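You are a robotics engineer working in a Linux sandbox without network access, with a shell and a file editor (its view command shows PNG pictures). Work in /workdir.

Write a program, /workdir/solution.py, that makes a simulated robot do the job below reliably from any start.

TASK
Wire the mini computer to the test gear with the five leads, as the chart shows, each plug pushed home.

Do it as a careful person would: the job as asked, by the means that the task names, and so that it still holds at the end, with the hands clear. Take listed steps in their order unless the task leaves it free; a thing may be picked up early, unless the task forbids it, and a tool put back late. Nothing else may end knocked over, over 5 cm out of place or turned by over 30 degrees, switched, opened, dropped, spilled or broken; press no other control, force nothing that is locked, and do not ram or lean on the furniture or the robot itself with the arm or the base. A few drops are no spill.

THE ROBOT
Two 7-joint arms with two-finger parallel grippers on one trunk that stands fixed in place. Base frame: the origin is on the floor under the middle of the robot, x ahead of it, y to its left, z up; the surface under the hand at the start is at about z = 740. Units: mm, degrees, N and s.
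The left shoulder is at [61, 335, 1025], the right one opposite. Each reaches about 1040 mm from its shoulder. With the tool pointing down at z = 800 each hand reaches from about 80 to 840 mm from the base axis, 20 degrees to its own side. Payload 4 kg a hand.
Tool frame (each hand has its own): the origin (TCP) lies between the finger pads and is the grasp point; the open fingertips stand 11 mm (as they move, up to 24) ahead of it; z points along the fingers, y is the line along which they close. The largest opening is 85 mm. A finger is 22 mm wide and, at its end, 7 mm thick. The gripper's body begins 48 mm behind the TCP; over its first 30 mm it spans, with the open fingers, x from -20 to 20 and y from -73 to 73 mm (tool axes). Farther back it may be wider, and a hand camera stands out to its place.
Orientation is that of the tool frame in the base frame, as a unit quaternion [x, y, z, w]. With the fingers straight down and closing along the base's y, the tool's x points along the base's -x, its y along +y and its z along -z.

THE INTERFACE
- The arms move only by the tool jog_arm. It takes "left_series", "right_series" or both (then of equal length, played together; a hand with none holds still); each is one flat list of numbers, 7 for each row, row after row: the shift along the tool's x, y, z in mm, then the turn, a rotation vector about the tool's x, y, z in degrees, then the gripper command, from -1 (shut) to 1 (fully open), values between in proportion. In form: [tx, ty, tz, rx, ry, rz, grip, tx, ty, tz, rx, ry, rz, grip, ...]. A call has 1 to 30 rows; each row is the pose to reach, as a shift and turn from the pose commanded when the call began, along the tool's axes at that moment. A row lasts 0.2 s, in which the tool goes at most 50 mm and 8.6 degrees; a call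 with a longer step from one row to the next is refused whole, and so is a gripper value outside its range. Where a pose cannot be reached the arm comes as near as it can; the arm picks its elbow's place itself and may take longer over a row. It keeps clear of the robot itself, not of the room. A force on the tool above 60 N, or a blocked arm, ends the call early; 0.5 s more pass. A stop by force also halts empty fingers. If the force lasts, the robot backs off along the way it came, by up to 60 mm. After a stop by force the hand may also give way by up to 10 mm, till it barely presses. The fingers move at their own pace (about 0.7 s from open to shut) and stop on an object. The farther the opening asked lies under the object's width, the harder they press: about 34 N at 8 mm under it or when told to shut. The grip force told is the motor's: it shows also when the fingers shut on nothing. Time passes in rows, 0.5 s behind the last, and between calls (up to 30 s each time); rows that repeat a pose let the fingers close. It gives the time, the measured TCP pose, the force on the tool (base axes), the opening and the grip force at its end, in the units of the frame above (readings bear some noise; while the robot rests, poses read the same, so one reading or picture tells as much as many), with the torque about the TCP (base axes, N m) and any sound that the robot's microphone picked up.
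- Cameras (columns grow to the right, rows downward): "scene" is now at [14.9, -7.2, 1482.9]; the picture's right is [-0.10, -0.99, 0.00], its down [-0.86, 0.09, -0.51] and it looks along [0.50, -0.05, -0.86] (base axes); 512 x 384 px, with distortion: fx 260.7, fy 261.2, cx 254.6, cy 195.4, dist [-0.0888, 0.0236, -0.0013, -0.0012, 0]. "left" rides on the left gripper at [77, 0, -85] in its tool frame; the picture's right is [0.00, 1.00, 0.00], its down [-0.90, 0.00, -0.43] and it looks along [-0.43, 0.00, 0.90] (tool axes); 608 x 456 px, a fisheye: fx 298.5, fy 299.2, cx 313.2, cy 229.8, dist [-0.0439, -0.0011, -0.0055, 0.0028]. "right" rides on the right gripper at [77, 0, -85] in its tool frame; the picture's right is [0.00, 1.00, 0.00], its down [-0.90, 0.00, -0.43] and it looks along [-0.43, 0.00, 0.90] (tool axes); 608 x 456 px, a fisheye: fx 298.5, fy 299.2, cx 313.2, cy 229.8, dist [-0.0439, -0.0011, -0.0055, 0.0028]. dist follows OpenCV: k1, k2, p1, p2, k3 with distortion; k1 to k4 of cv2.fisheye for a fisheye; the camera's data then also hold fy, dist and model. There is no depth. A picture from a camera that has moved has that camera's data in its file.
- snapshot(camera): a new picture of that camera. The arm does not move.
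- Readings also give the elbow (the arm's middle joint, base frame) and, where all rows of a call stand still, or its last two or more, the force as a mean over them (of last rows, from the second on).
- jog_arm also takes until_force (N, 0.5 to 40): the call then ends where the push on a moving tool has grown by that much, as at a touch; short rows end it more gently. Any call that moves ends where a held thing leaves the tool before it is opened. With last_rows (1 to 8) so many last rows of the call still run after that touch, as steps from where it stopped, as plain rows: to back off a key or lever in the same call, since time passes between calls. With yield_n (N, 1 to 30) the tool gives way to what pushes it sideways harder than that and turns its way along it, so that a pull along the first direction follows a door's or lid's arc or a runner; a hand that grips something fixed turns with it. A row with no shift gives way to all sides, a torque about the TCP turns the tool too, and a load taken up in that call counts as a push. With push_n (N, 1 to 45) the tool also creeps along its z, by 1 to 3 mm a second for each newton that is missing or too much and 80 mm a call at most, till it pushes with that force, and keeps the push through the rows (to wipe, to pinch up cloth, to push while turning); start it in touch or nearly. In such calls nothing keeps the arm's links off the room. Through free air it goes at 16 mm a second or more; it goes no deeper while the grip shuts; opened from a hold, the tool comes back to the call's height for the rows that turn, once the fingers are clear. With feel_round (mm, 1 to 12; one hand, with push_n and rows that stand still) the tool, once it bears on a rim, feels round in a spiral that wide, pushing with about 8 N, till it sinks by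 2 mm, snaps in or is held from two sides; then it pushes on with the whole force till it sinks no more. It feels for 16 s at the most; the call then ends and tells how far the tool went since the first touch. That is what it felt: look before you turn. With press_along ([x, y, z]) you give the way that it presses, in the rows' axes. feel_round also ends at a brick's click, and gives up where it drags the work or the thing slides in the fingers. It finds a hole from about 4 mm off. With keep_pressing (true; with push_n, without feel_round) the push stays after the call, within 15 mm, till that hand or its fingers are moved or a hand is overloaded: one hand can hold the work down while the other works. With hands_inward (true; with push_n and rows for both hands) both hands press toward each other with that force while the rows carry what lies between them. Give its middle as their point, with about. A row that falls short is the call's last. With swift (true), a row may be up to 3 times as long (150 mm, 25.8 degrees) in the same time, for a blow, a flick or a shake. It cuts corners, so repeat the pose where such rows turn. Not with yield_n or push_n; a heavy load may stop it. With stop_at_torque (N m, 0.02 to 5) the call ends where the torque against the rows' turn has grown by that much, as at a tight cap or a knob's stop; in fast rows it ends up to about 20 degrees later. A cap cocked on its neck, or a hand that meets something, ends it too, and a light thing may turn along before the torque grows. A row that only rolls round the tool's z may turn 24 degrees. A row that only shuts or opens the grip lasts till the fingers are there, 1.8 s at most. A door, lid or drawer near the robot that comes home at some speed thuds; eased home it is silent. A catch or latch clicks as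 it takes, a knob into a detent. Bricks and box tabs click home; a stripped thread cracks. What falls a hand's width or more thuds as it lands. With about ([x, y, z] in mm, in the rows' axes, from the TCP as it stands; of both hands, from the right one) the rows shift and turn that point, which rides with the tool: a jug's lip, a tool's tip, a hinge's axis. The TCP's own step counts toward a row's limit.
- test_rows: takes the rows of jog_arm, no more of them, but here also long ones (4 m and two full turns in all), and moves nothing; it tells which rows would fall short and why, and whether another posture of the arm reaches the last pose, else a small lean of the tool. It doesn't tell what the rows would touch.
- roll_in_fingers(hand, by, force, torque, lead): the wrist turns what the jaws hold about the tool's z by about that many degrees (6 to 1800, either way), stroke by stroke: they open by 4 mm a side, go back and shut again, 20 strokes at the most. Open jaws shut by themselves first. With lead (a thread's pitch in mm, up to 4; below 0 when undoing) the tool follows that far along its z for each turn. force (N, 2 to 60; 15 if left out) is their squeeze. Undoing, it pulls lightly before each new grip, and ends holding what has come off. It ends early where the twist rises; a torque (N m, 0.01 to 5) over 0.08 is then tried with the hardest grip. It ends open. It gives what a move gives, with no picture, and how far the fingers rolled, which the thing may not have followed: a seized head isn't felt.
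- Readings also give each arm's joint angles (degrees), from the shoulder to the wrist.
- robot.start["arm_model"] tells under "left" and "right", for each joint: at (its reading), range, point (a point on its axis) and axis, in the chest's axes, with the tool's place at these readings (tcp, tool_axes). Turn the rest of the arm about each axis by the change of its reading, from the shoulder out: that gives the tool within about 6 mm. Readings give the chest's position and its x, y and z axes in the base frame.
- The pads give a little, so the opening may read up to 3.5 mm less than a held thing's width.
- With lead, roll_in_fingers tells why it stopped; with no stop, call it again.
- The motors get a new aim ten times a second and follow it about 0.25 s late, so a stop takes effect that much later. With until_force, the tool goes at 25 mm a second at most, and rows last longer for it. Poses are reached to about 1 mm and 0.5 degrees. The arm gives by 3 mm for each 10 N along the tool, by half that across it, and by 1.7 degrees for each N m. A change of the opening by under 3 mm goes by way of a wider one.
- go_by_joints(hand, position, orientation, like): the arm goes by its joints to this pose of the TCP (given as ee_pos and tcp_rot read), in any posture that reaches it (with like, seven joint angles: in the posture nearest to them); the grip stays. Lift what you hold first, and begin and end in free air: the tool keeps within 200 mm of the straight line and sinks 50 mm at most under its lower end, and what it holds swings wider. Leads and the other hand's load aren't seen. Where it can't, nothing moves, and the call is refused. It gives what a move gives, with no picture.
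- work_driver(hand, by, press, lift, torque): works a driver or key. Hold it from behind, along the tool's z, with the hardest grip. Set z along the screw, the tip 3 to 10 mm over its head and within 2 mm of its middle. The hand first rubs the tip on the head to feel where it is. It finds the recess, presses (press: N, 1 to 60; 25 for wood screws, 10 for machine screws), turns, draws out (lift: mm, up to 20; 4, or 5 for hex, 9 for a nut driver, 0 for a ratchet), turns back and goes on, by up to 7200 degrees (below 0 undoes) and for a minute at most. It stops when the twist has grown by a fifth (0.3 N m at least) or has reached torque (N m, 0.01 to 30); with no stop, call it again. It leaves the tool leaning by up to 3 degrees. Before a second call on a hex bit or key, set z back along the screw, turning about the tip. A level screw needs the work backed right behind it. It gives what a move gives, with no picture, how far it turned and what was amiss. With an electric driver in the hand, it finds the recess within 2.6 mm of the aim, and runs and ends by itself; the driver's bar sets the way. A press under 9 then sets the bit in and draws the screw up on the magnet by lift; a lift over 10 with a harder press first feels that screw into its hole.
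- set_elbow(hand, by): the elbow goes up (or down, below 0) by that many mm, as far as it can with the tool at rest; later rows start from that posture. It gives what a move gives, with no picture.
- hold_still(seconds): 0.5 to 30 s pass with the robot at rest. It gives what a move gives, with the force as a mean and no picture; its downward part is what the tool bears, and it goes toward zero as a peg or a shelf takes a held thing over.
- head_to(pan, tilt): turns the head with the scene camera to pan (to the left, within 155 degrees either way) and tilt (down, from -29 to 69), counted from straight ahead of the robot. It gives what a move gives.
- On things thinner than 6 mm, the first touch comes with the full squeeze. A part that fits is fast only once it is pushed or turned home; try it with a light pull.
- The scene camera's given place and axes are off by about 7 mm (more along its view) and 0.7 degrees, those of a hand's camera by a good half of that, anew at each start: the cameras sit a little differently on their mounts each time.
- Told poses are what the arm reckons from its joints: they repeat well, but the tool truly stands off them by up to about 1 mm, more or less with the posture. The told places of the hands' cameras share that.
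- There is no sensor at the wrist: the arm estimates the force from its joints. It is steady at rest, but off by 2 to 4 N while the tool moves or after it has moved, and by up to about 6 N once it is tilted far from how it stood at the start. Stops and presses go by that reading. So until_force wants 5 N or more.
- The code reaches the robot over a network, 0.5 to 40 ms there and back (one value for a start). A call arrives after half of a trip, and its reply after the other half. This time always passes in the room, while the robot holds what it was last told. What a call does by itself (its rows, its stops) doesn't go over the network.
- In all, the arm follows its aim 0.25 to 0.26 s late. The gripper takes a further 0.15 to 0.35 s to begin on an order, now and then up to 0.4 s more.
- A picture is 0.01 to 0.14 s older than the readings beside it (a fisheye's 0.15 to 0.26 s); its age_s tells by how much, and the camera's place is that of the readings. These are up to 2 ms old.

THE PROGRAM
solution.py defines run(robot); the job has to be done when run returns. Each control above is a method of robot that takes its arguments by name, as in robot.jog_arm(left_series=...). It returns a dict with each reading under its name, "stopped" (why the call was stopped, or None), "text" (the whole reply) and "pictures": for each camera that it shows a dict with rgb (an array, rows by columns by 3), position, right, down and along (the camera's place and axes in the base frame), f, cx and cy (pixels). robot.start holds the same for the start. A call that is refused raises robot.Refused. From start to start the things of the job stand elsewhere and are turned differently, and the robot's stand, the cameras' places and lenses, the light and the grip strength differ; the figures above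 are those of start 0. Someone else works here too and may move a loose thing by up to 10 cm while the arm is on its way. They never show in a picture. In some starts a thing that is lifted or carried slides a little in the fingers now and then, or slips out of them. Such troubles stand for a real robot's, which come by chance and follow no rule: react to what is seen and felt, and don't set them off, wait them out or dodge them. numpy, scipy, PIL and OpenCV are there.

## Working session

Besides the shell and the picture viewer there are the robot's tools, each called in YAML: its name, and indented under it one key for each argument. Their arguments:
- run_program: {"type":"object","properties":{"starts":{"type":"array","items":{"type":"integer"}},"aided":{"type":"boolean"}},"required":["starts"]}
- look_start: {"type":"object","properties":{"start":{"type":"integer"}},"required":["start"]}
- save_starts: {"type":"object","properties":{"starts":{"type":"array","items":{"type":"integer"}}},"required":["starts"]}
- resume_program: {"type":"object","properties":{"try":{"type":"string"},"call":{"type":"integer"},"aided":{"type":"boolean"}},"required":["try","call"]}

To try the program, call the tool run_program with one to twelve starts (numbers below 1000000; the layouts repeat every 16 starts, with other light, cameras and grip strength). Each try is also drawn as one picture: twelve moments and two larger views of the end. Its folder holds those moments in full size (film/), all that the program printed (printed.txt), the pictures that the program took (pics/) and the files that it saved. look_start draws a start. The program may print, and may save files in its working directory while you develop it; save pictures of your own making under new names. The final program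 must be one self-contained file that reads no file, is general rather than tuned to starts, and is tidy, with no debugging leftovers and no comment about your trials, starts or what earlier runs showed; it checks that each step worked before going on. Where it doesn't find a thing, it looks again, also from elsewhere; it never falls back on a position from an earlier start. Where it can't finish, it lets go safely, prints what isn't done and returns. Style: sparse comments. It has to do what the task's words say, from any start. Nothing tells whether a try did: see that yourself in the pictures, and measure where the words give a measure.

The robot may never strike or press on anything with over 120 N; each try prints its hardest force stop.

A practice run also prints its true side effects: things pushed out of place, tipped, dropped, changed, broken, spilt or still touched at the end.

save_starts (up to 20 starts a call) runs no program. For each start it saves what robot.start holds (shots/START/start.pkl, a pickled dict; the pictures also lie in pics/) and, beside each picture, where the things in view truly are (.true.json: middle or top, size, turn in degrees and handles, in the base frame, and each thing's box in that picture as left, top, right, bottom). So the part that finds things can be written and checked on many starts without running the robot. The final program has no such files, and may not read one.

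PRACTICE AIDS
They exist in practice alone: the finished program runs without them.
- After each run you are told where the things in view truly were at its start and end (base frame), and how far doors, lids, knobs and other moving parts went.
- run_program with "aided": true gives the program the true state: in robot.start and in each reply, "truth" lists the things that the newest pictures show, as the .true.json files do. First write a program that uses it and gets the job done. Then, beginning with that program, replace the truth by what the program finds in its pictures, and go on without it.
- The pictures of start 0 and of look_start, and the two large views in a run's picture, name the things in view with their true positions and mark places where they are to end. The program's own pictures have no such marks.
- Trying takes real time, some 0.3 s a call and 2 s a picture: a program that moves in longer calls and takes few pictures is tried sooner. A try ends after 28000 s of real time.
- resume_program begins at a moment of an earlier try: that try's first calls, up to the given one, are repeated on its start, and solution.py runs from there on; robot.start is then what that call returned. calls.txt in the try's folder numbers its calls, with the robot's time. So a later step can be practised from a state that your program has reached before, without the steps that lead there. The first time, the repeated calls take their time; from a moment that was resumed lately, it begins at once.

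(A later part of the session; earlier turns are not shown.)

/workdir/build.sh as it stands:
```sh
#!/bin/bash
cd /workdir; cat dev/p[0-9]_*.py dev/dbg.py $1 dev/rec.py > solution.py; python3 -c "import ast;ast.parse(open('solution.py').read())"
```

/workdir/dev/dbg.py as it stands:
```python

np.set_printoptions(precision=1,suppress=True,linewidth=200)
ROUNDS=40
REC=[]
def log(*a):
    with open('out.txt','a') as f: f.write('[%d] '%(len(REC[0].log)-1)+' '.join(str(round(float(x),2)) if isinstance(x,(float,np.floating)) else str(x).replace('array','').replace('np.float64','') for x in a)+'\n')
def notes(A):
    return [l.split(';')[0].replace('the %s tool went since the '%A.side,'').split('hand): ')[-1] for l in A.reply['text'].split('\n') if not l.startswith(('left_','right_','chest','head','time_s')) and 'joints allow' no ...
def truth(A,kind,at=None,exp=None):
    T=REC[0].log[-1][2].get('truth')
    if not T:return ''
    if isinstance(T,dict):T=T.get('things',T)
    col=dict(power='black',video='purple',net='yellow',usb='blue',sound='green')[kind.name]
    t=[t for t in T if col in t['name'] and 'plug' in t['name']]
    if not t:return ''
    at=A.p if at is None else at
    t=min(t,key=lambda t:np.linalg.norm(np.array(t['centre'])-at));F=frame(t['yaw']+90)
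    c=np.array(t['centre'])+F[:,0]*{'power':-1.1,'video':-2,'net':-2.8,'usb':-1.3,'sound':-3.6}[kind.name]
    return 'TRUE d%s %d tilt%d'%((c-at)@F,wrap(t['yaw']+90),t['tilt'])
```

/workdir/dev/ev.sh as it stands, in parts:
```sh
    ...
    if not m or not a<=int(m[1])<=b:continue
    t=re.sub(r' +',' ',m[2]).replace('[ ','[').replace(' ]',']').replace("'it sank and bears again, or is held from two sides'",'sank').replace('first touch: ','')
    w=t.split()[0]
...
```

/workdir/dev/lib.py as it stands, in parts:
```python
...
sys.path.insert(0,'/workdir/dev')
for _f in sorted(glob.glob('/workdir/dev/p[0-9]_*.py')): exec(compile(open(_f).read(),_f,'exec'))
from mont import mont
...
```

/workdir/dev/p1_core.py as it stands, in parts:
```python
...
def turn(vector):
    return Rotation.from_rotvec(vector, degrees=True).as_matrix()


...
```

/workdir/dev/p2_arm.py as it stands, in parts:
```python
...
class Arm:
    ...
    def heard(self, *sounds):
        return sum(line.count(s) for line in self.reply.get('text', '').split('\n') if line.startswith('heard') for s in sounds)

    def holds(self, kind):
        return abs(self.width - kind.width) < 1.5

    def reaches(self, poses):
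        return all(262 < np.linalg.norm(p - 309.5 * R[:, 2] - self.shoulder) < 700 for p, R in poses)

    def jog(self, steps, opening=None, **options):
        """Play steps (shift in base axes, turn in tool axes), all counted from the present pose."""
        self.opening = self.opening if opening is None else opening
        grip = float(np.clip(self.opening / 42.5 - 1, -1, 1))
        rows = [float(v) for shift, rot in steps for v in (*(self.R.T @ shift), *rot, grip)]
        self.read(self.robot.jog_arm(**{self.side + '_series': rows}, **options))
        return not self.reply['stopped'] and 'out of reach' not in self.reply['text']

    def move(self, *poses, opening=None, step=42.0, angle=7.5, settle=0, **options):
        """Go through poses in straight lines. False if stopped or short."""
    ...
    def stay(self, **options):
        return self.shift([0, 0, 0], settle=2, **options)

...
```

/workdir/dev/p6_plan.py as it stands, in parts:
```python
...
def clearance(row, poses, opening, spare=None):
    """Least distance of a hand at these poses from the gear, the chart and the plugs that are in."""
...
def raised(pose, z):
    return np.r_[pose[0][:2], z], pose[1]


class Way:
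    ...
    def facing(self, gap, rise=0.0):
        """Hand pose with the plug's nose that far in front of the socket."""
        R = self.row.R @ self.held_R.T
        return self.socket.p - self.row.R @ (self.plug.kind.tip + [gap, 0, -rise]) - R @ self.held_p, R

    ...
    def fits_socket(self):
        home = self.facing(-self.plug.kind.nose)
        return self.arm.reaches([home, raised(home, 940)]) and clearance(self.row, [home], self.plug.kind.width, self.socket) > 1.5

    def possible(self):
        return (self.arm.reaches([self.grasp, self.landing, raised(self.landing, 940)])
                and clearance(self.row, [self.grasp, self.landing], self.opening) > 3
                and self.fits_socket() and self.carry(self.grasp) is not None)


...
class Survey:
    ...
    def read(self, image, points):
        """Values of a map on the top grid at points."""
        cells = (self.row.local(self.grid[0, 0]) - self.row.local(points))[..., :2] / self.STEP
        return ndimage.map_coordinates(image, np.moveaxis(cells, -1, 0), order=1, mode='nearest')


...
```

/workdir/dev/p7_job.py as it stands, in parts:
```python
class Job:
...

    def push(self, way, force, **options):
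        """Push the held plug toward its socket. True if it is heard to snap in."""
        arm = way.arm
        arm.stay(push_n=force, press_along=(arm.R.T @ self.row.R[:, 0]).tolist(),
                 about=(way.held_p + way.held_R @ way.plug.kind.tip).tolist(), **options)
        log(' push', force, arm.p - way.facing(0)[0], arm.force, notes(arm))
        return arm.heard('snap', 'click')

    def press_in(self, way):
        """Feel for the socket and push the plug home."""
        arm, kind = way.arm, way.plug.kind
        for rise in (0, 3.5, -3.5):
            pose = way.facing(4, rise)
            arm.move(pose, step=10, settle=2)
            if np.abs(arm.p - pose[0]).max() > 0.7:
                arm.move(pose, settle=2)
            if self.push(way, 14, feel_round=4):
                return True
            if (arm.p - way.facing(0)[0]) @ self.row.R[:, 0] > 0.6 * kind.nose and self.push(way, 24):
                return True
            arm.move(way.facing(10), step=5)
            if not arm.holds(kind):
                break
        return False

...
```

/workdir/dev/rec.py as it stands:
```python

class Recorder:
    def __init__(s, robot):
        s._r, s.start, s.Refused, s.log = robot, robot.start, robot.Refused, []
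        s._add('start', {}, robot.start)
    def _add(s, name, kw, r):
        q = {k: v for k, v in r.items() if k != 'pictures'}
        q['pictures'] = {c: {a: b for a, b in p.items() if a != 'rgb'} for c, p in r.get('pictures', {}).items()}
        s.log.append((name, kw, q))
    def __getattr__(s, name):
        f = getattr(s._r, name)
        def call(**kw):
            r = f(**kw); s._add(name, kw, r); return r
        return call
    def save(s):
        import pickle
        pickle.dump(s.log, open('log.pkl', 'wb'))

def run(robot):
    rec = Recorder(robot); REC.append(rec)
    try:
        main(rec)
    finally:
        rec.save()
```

```bash
cd /workdir; cat dev/ed.py; mkdir -p dev/bak15; cp dev/p[0-9]_*.py dev/bak15/; cat > dev/e2.py <<'E'
import re
def sub(f,a,b):
    s=open('/workdir/dev/'+f).read();assert s.count(a)==1,(f,a,s.count(a));open('/workdir/dev/'+f,'w').write(s.replace(a,b))
sub('p7_job.py','''    def push(self, way, force, **options):
        """Push the held plug toward its socket. True if it is heard to snap in."""
        arm = way.arm
        arm.stay(push_n=force, press_along=(arm.R.T @ self.row.R[:, 0]).tolist(),
                 about=(way.held_p + way.held_R @ way.plug.kind.tip).tolist(), **options)
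        log(' push', force, arm.p - way.facing(0)[0], arm.force, notes(arm))
        return arm.heard('snap', 'click')
''','''    def push(self, way, force, pitch=0, **options):
        """Push the held plug toward its socket, turning its nose up by pitch. True if it is heard to snap in."""
        arm = way.arm
        pivot = arm.R.T @ (way.socket.p - arm.p) if pitch else way.held_p + way.held_R @ way.plug.kind.tip
        steps = [(np.zeros(3), -pitch * min(k / 2, 1) * arm.R.T @ self.row.R[:, 1]) for k in range(1, 5 if pitch else 4)]
        arm.jog(steps, push_n=force, press_along=(arm.R.T @ self.row.R[:, 0]).tolist(), about=pivot.tolist(), **options)
        log(' push', force, pitch, arm.p - way.facing(0)[0], arm.force, notes(arm))
        return arm.heard('snap', 'click')

    def ease_in(self, way):
        """Rock a plug that sticks askew in its socket till it slides home."""
        arm = way.arm
        for pitch in (0, 6, 6, -9, -9, -5):
            swing = turn(-pitch * self.row.R[:, 1])
            after = way.socket.p + swing @ (arm.p - way.socket.p) + 4 * self.row.R[:, 0], swing @ arm.R
            if not arm.holds(way.plug.kind) or (pitch and clearance(self.row, [after], arm.width) < 1.5):
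                return False
            if self.push(way, 16 if pitch else 22, pitch):
                return True
        return False
''')
sub('p7_job.py','''> 0.6 * kind.nose and self.push(way, 24):''','''> 0.45 * kind.nose and self.ease_in(way):''')
sub('p6_plan.py','''        return (self.arm.reaches([self.grasp, self.landing, raised(self.landing, 940)])''','''        # Fingers that lean far sideways reach too little past the middle of a round plug.
        shallow = self.plug.kind.round and self.lean[1] and self.lean[0] + 1.3 * abs(self.lean[1]) > (15 if self.plug.kind is SOUND else 20)
        return (not shallow and self.arm.reaches([self.grasp, self.landing, raised(self.landing, 940)])''')
sub('dbg.py','ROUNDS=40','ROUNDS=60')
E
python3 dev/e2.py; cat > dev/x4.py <<'E'
_press=Job.press_in
_errs=[13,-11,9,16,-8,13,11,-13,14,12]
def press_in(self,way):
    e=_errs[sum(s.plugged for s in self.row.sockets)] if not any(k is way.plug.kind for k,_ in self.mishaps) else 0
    tip=way.held_p+way.held_R@way.plug.kind.tip
    R0,p0=way.held_R,way.held_p
    way.held_R=way.held_R@turn([0,-e,0]);way.held_p=tip-way.held_R@way.plug.kind.tip+way.held_R[:,2]*e*0.15
    if not way.fits_socket():
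        e=-abs(e)
        way.held_R=R0@turn([0,-e,0]);way.held_p=tip-way.held_R@way.plug.kind.tip+way.held_R[:,2]*e*0.15
    log('ERR',e,way.plug.kind.name)
    way.arm.move(way.facing(18),settle=1)
    return _press(self,way)
Job.press_in=press_in
E
./build.sh dev/x4.py
```

```text
def sub(f,a,b):
    s=open(f).read();assert s.count(a)==1,(f,a,s.count(a));open(f,'w').write(s.replace(a,b))
def swap(f,start,end,new):
    s=open(f).read();i=s.index(start);j=s.index(end,i+1) if end else len(s);open(f,'w').write(s[:i]+new+s[j:])
```

run_program:
  starts: [3,5,9]
  aided: true

```text
start 3: the program ran to its end; ended at 893 s after 528 calls; force stops 0; side effects: none; picture: runs/016_start3/film.png
truly, at the start (base frame, mm): black power lead middle [451.0, 282.0, 742.0]; black power plug middle [403.0, 394.0, 745.0], turned 27.0 degrees; black power plug middle [442.0, 413.0, 745.0], turned 27.0 degrees; purple video lead middle [309.0, 133.0, 742.0]; purple video plug middle [250.0, 247.0, 745.0], turned 18.0 degrees; purple video plug middle [292.0, 260.0, 745.0], turned 18.0 degrees; yellow network lead middle [448.0, -82.0, 742.0]; yellow network plug middle [396.0, 29.0, 746.0], turned 29.0 degrees; yellow network plug middle [434.0, 51.0, 746.0], turned 29.0 degrees; blue data lead middle [270.0, -203.0, 742.0]; blue data plug middle [272.0, -74.0, 744.0], turned -11.0 degrees; blue data plug middle [315.0, -83.0, 744.0], turned -11.0 degrees; green sound lead middle [324.0, -272.0, 742.0]; green sound plug middle [370.0, -149.0, 745.0], turned -30.0 degrees; green sound plug middle [408.0, -171.0, 745.0], turned -30.0 degrees; wiring chart middle [692.0, -74.0, 873.0], turned -89.0 degrees
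truly, at the end (base frame, mm): black power lead middle [405.0, 186.0, 766.0]; black power plug middle [469.0, 342.0, 778.0], turned -88.0 degrees; black power plug middle [469.0, 106.0, 778.0], turned -90.0 degrees; purple video lead middle [382.0, 123.0, 763.0]; purple video plug middle [467.0, 223.0, 777.0], turned -85.0 degrees; purple video plug middle [467.0, 69.0, 778.0], turned -93.0 degrees; yellow network lead middle [373.0, -8.0, 763.0]; yellow network plug middle [473.0, 30.0, 778.0], turned -90.0 degrees; yellow network plug middle [473.0, -119.0, 778.0], turned -90.0 degrees; blue data lead middle [358.0, -126.0, 760.0]; blue data plug middle [468.0, -8.0, 779.0], turned -89.0 degrees; blue data plug middle [468.0, -245.0, 777.0], turned -91.0 degrees; green sound lead middle [371.0, -195.0, 759.0]; green sound plug middle [472.0, -46.0, 778.0], turned -89.0 degrees; green sound plug middle [472.0, -342.0, 778.0], turned -90.0 degrees; brown mailer left inner wall middle [445.0, -588.0, 741.0], turned to 0.0 degrees (shut 90.0, open 0.0)
truly, parts that move: brown mailer left inner wall turns from 90 (shut) to 0 (open) degrees: 0 at the start, 0 to 0 on the way, 0 at the end
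All ten plugs are home.

start 5: the program ran to its end; ended at 699 s after 419 calls; force stops 0; side effects: none; picture: runs/016_start5/film.png
truly, at the start (base frame, mm): black power lead middle [423.0, 168.0, 742.0]; black power plug middle [353.0, 276.0, 745.0], turned 23.0 degrees; black power plug middle [393.0, 293.0, 745.0], turned 23.0 degrees; purple video lead middle [273.0, 144.0, 742.0]; purple video plug middle [238.0, 268.0, 745.0], turned 6.0 degrees; purple video plug middle [282.0, 272.0, 745.0], turned 6.0 degrees; yellow network lead middle [326.0, -110.0, 743.0]; yellow network plug middle [340.0, 18.0, 746.0], turned -17.0 degrees; yellow network plug middle [382.0, 9.0, 746.0], turned -18.0 degrees; blue data lead middle [295.0, -174.0, 743.0]; blue data plug middle [240.0, -56.0, 744.0], turned 15.0 degrees; blue data plug middle [273.0, -52.0, 745.0], turned 22.0 degrees; green sound lead middle [389.0, -265.0, 744.0]; green sound plug middle [425.0, -140.0, 745.0], turned 165.0 degrees; green sound plug middle [463.0, -165.0, 745.0], turned 139.0 degrees; wiring chart middle [690.0, -73.0, 873.0], turned -90.0 degrees
truly, at the end (base frame, mm): black power lead middle [368.0, 234.0, 761.0]; black power plug middle [469.0, 343.0, 777.0], turned -91.0 degrees; black power plug middle [469.0, 106.0, 778.0], turned -90.0 degrees; purple video lead middle [347.0, 147.0, 759.0]; purple video plug middle [467.0, 226.0, 777.0], turned -91.0 degrees; purple video plug middle [467.0, 69.0, 779.0], turned -91.0 degrees; yellow network lead middle [400.0, -114.0, 758.0]; yellow network plug middle [473.0, 30.0, 778.0], turned -89.0 degrees; yellow network plug middle [473.0, -119.0, 778.0], turned -89.0 degrees; blue data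 lead middle [362.0, -124.0, 757.0]; blue data plug middle [469.0, -8.0, 779.0], turned -90.0 degrees; blue data plug middle [468.0, -244.0, 777.0], turned -93.0 degrees; green sound lead middle [408.0, -192.0, 761.0]; green sound plug middle [473.0, -342.0, 778.0], turned 72.0 degrees; green sound plug middle [472.0, -46.0, 778.0], turned 91.0 degrees; brown mailer left inner wall middle [445.0, -588.0, 741.0], turned to 0.0 degrees (shut 90.0, open 0.0)
truly, parts that move: brown mailer left inner wall turns from 90 (shut) to 0 (open) degrees: 0 at the start, 0 to 0 on the way, 0 at the end
All ten plugs are home.

start 9: the program ran to its end; ended at 630 s after 380 calls; force stops 0; side effects: none; picture: runs/016_start9/film.png
truly, at the start (base frame, mm): black power lead middle [381.0, 260.0, 742.0]; black power plug middle [322.0, 374.0, 745.0], turned 18.0 degrees; black power plug middle [363.0, 387.0, 745.0], turned 18.0 degrees; purple video lead middle [278.0, 97.0, 742.0]; purple video plug middle [251.0, 223.0, 745.0], turned 2.0 degrees; purple video plug middle [295.0, 224.0, 745.0], turned 2.0 degrees; yellow network lead middle [382.0, -30.0, 742.0]; yellow network plug middle [422.0, 94.0, 746.0], turned -28.0 degrees; yellow network plug middle [461.0, 73.0, 746.0], turned -28.0 degrees; blue data lead middle [226.0, -176.0, 742.0]; blue data plug middle [259.0, -52.0, 744.0], turned -25.0 degrees; blue data plug middle [299.0, -71.0, 744.0], turned -25.0 degrees; green sound lead middle [310.0, -304.0, 742.0]; green sound plug middle [328.0, -174.0, 745.0], turned -18.0 degrees; green sound plug middle [370.0, -188.0, 745.0], turned -18.0 degrees; wiring chart middle [690.0, -54.0, 873.0], turned -91.0 degrees
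truly, at the end (base frame, mm): black power lead middle [358.0, 225.0, 756.0]; black power plug middle [469.0, 343.0, 777.0], turned -89.0 degrees; black power plug middle [468.0, 107.0, 777.0], turned -91.0 degrees; purple video lead middle [347.0, 145.0, 757.0]; purple video plug middle [467.0, 224.0, 777.0], turned -86.0 degrees; purple video plug middle [467.0, 69.0, 779.0], turned -93.0 degrees; yellow network lead middle [376.0, -5.0, 763.0]; yellow network plug middle [473.0, 30.0, 778.0], turned -90.0 degrees; yellow network plug middle [473.0, -119.0, 778.0], turned -90.0 degrees; blue data lead middle [358.0, -126.0, 760.0]; blue data plug middle [468.0, -8.0, 779.0], turned -89.0 degrees; blue data plug middle [468.0, -244.0, 777.0], turned -91.0 degrees; green sound lead middle [372.0, -194.0, 759.0]; green sound plug middle [472.0, -46.0, 778.0], turned -89.0 degrees; green sound plug middle [472.0, -342.0, 778.0], turned -91.0 degrees; brown mailer left inner wall middle [445.0, -588.0, 741.0], turned to 0.0 degrees (shut 90.0, open 0.0)
truly, parts that move: brown mailer left inner wall turns from 90 (shut) to 0 (open) degrees: 0 at the start, 0 to 0 on the way, 0 at the end
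All ten plugs are home.
```

```bash
cd /workdir; for s in 3 5 9; do echo == $s; grep -E "ERR| push |FAILED| held " runs/016_start$s/out.txt | grep -A14 -B1 ERR | grep -v "^--" | sed -E "s/ +/ /g; s/'it sank and bears again, or is held from two sides'/sank/; s/first touch: //; s/.*held.*(tilt.*)/\1/" | awk '/^tilt/{t=$0;next} /ERR/{printf "\n%s %s %s:",$3,$4,t;next} {$1="";$2="";sub(/\[\]/,"");printf " |%s",$0}' | cut -c1-900; echo; done
```

```text
== 3

-13 net tilt91: |  14 0 [ 6.3 0.8 -1.6] [-3.7 0.8 -2.5] ['[4.4, 1.2, 0.2]', sank] |  22 0 [ 7. 1.1 -1.1] [-20.3 -0.5 5. ]  |  16 6 [ 5.8 0.9 -4.3] [-18.6 1.2 4.5]  |  16 6 [ 4.8 1. -7.3] [-19.7 -1. 6.4]  |  16 -9 [ 6.2 0.9 -2.4] [-15.5 -0.9 3.8]  |  16 -9 [11.1 1. 2.5] [-13.8 -1.7 4.6]  |  16 -5 [16.8 1. 5.2] [-12.3 -1.1 5. ] ['heard: snap']
-11 net tilt90: |  14 0 [ 7.4 -0.2 -1.2] [-2.9 2. 0. ] ['[4.0, -0.1, 0.3]', sank] |  22 0 [ 7.7 -0. -0.8] [-20.7 -4.5 5.8]  |  16 6 [ 6.8 0.1 -3.9] [-18.4 -1.7 3.5]  |  16 6 [ 5.5 0.1 -7.7] [-18.4 -3.7 5.6]  |  16 -9 [ 6.7 0.3 -2.5] [-15.2 -1.5 0.7]  |  16 -9 [10.4 -0.1 3.1] [-13.4 -0.8 1.8]  |  16 -5 [14.3 -0. 6.2] [-13.3 -2.3 1.8]  |  14 0 [13.4 -0.7 2.1] [-3.7 1. -0.9] ['[13.1, -0.5, -0.7]', 'heard: snap', sank]
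-9 power tilt90: |  14 0 [11.4 -0.2 4.1] [-1. 0.1 0.1] ['[6.9, 0.2, 4.5]', 'heard: snap', sank]
16 video tilt90: |  14 0 [ 6. -0.2 2.9] [-2.4 -0.1 -0.7] ['[3.5, -0.5, 3.1]', sank] |  22 0 [ 6.8 -0.1 3.2] [-22.6 4.6 6.5]  |  16 6 [ 4.7 -0.4 0.6] [-16.6 2.8 3.5]  |  16 6 [ 5.5 -0.6 -2.4] [-14.5 2. 2.5] ['heard: snap']
-8 video tilt90: |  14 0 [ 9.9 -0.4 -1. ] [-3. 0. 1.2] ['[5.3, -0.3, 0.6]', 'heard: snap', sank]
-13 sound tilt90: |  14 0 [14.2 -0.2 3.8] [-2.9 1.8 -2.3] ['[10.6, -0.8, 5.1]', 'heard: snap', sank]
11 sound tilt90: |  14 0 [ 9.4 -1.8 -0. ] [-4. 3.8 -4.3] ['[3.8, -1.7, -0.7]', sank] |  22 0 [ 9.9 -1.4 -0.4] [-22.3 -0.6 0.3]  |  16 6 [ 9.2 -1.3 -3.4] [-16.3 -0.1 -1.1]  |  16 6 [11.1 -1.4 -6.3] [-16.7 1.9 -3. ] ['heard: snap']
-13 usb tilt90: |  14 0 [ 8.4 0.2 -1.2] [-3.4 3.6 0.1] ['[3.3, 0.2, 0.0]', sank] |  22 0 [10.4 0.2 -0.8] [-18.2 2.7 2.8] ['heard: snap']
14 usb tilt90: |  14 0 [ 6.7 -1.2 1.9] [-0.3 2.3 -2.3] ['[2.7, -1.1, 0.2]', sank] |  22 0 [ 8.2 -1.1 2.3] [-20.2 -3.7 1. ]  |  16 6 [ 8.3 -1. -0.8] [-14. -2.1 -0.6] ['heard: snap']
-12 power tilt89: |  14 0 [ 7.4 -1.7 4.8] [-9. 0.6 -2.3] ['[2.7, -1.6, 5.3]'] |  22 0 [11.7 -1.2 4.9] [-19.2 2.7 2.6] ['heard: snap']

== 5

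-13 power tilt89: |  14 0 [ 1.8 -0. 2.7] [-0.7 -1.7 -0.2] ['[7.1, 0.4, 3.7]', 'heard: snap', sank]
-11 power tilt90: |  14 0 [ 9.8 -0.4 2.3] [-0.5 0.5 0. ] ['[6.2, -0.2, 2.8]', 'heard: snap', sank]
9 video tilt90: |  14 0 [ 9.3 -0. 0.7] [-0.6 0.5 2.3] ['[5.3, 0.5, -0.3]', 'heard: snap', sank]
-16 video tilt91: |  14 0 [ 5.1 0.8 -1.5] [-1.2 -1.5 -0.8] ['[3.3, 0.7, -1.3]', sank] |  22 0 [ 6.8 0.6 -1.2] [-20. 0.2 7.7]  |  16 6 [ 6. 0.5 -5. ] [-17. 0.1 4.9]  |  16 6 [ 5.8 0.7 -5.7] [-17.8 0.2 5. ] ['left hand out of reach, approached as far as the arm can: row 1 (row 1: joint 4 at its end (1 is at the shoulder)'] |  16 -9 [ 8.3 0.3 -0.4] [-12.4 0.3 3.5]  |  16 -9 [13.9 0.2 4.9] [-12.9 0.4 5.5] ['heard: snap']
-8 net tilt90: |  14 0 [9.7 0.6 0.3] [-1. 1. 0.6] ['[6.3, 0.4, 0.9]', sank] |  22 0 [12.1 0.7 0.6] [-18.3 -1.4 8.6] ['heard: snap']
13 net tilt90: |  14 0 [ 6.3 -0.3 1.4] [-2.5 0.9 1.8] ['[3.0, -0.1, 0.0]', sank] |  22 0 [ 7.1 -0.1 1.8] [-19.9 5. 5.9]  |  16 6 [ 6.5 -0.6 -1. ] [-16.2 2.2 5.9]  |  16 6 [ 8. -0.7 -4.5] [-15.4 2.1 2.8] ['heard: snap']
11 sound tilt93: |  14 0 [12.1 -1.6 -3.5] [-2.8 0.7 0.7] ['[6.1, -0.2, -3.0]', sank] |  22 0 [16.5 -1.5 -3.5] [-14. -1.7 3.7] ['heard: snap']
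-13 sound tilt85: |  14 0 [13.8 0.8 2.1] [ 1.9 1.5 -0.3] ['[10.0, 0.3, 2.8]', 'heard: snap', sank]
-14 usb tilt86: |  14 0 [10.5 0.9 0.2] [-1.8 1.2 -0.5] ['[6.1, 0.3, 1.0]', 'heard: snap', sank]
12 usb tilt90: |  14 0 [ 6.5 -0.9 0.9] [-3.1 0.6 0.7] ['[2.6, -0.5, -0.2]', sank] |  22 0 [ 9.1 -0.7 1. ] [-17. -3.6 4.7]  |  16 6 [ 8.1 -0.8 -1.7] [-16.7 -3.5 2.7] ['heard: snap']

== 9

13 video tilt90: |  14 0 [6.2 0.4 2.2] [-0.8 -0.9 0. ] ['[3.4, 0.6, 2.2]', sank] |  22 0 [7.7 0.5 2.7] [-20. 2.3 6.8]  |  16 6 [ 8.2 0.3 -0.3] [-16. 1.1 2.6] ['heard: snap']
-11 video tilt90: |  14 0 [10.9 0.3 0.1] [-1.5 -0.1 -0.9] ['[6.0, 0.0, 1.4]', 'heard: snap', sank]
-9 power tilt90: |  14 0 [ 8.2 1.6 -2.2] [ -6.7 -12.6 -7.5] ['[3.3, 1.1, -1.2]'] |  22 0 [11.2 1.4 -1.3] [-17.8 -11. -4.4] ['heard: snap']
-16 power tilt90: |  14 0 [ 6.1 -0.2 -1.7] [-11.4 -3.7 -0.9] ['[2.6, 0.3, -0.7]'] |  22 0 [ 6.5 -0.3 -1.7] [-22.6 -3. 2. ]  |  16 6 [ 5.6 -0.5 -5.2] [-18.1 -1.7 3.4]  |  14 0 [10.3 -0.7 2.7] [ 2.2 0.9 -2.5] ['[7.4, 0.0, 0.8]', 'heard: snap', sank]
-8 net tilt90: |  14 0 [6.6 0.3 1. ] [-0.7 -2.2 -2.6] ['[6.7, 0.1, 0.9]', sank] |  22 0 [10.4 0.5 1.6] [-14.4 -2.1 4.2] ['heard: snap']
13 net tilt90: |  14 0 [6.9 1.8 2.3] [-0.8 -1.9 -2.5] ['[6.2, 2.2, 1.5]', sank] |  22 0 [8. 2.2 2.9] [-21.4 -6.3 5.8]  |  16 6 [ 6.9 2.4 -0.1] [-16.7 -2.5 1.7]  |  16 6 [ 8.7 2.4 -3.4] [-14.1 -3.9 -2.4] ['heard: snap']
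-11 sound tilt90: |  14 0 [10.6 1.5 -0.9] [-5.5 -5. -6.1] ['[5.6, 0.6, 0.1]'] |  22 0 [11. 1.7 -0.5] [-22.2 -7. 0. ]  |  16 6 [ 9.8 1.7 -2.9] [-18.6 -5.4 -0.6]  |  16 6 [ 8.2 1.7 -4.6] [-18.7 -6.2 2.6]  |  16 -9 [10.8 1.6 0.1] [-14.7 -5.1 1.2]  |  16 -9 [18.4 1.5 4.7] [-13.6 -3.6 3.8] ['heard: snap']
-13 sound tilt90: |  14 0 [ 9.2 1.9 -0.7] [-0.7 -0.3 -2.3] ['[5.2, 0.3, 0.5]', sank] |  22 0 [ 9.7 1.9 -0.6] [-20. -3.1 4. ]  |  16 6 [ 8.7 1.8 -3.8] [-19.8 -6.5 3.8]  |  16 6 [ 7.4 1.9 -6. ] [-18.4 -5.1 4.9]  |  16 -9 [ 9.1 1.8 -0.9] [-13.2 -4.1 2.1]  |  16 -9 [18.1 1.7 4.4] [-8.2 0.4 6.6] ['heard: snap']
-14 usb tilt91: |  14 0 [ 7.4 0.2 -1.3] [ 1. -0.8 -2.4] ['[3.1, 0.6, 0.6]', sank] |  22 0 [10.5 0.4 -0.4] [-18.2 -1.2 7.7] ['heard: snap']
12 usb tilt89: |  14 0 [8.3 1.6 2. ] [-0.6 1.9 -0.8] ['[2.8, 0.1, 0.1]', sank] |  22 0 [9.9 2. 2.2] [-17.2 -4.8 4.5]  |  16 6 [ 9.8 1.7 -0.5] [-15.7 -0.1 0.6] ['heard: snap']
```

```bash
cd /workdir; ./build.sh; ls runs/016_start5 | head -20; tail -3 runs/016_start5/calls.txt | cut -c1-300
```

```text
calls.txt
film
film.png
log.pkl
out.txt
pics
printed.txt
solution.py
417 696.9 s snapshot
418 698.9 s jog_arm
419 699.0 s snapshot
```

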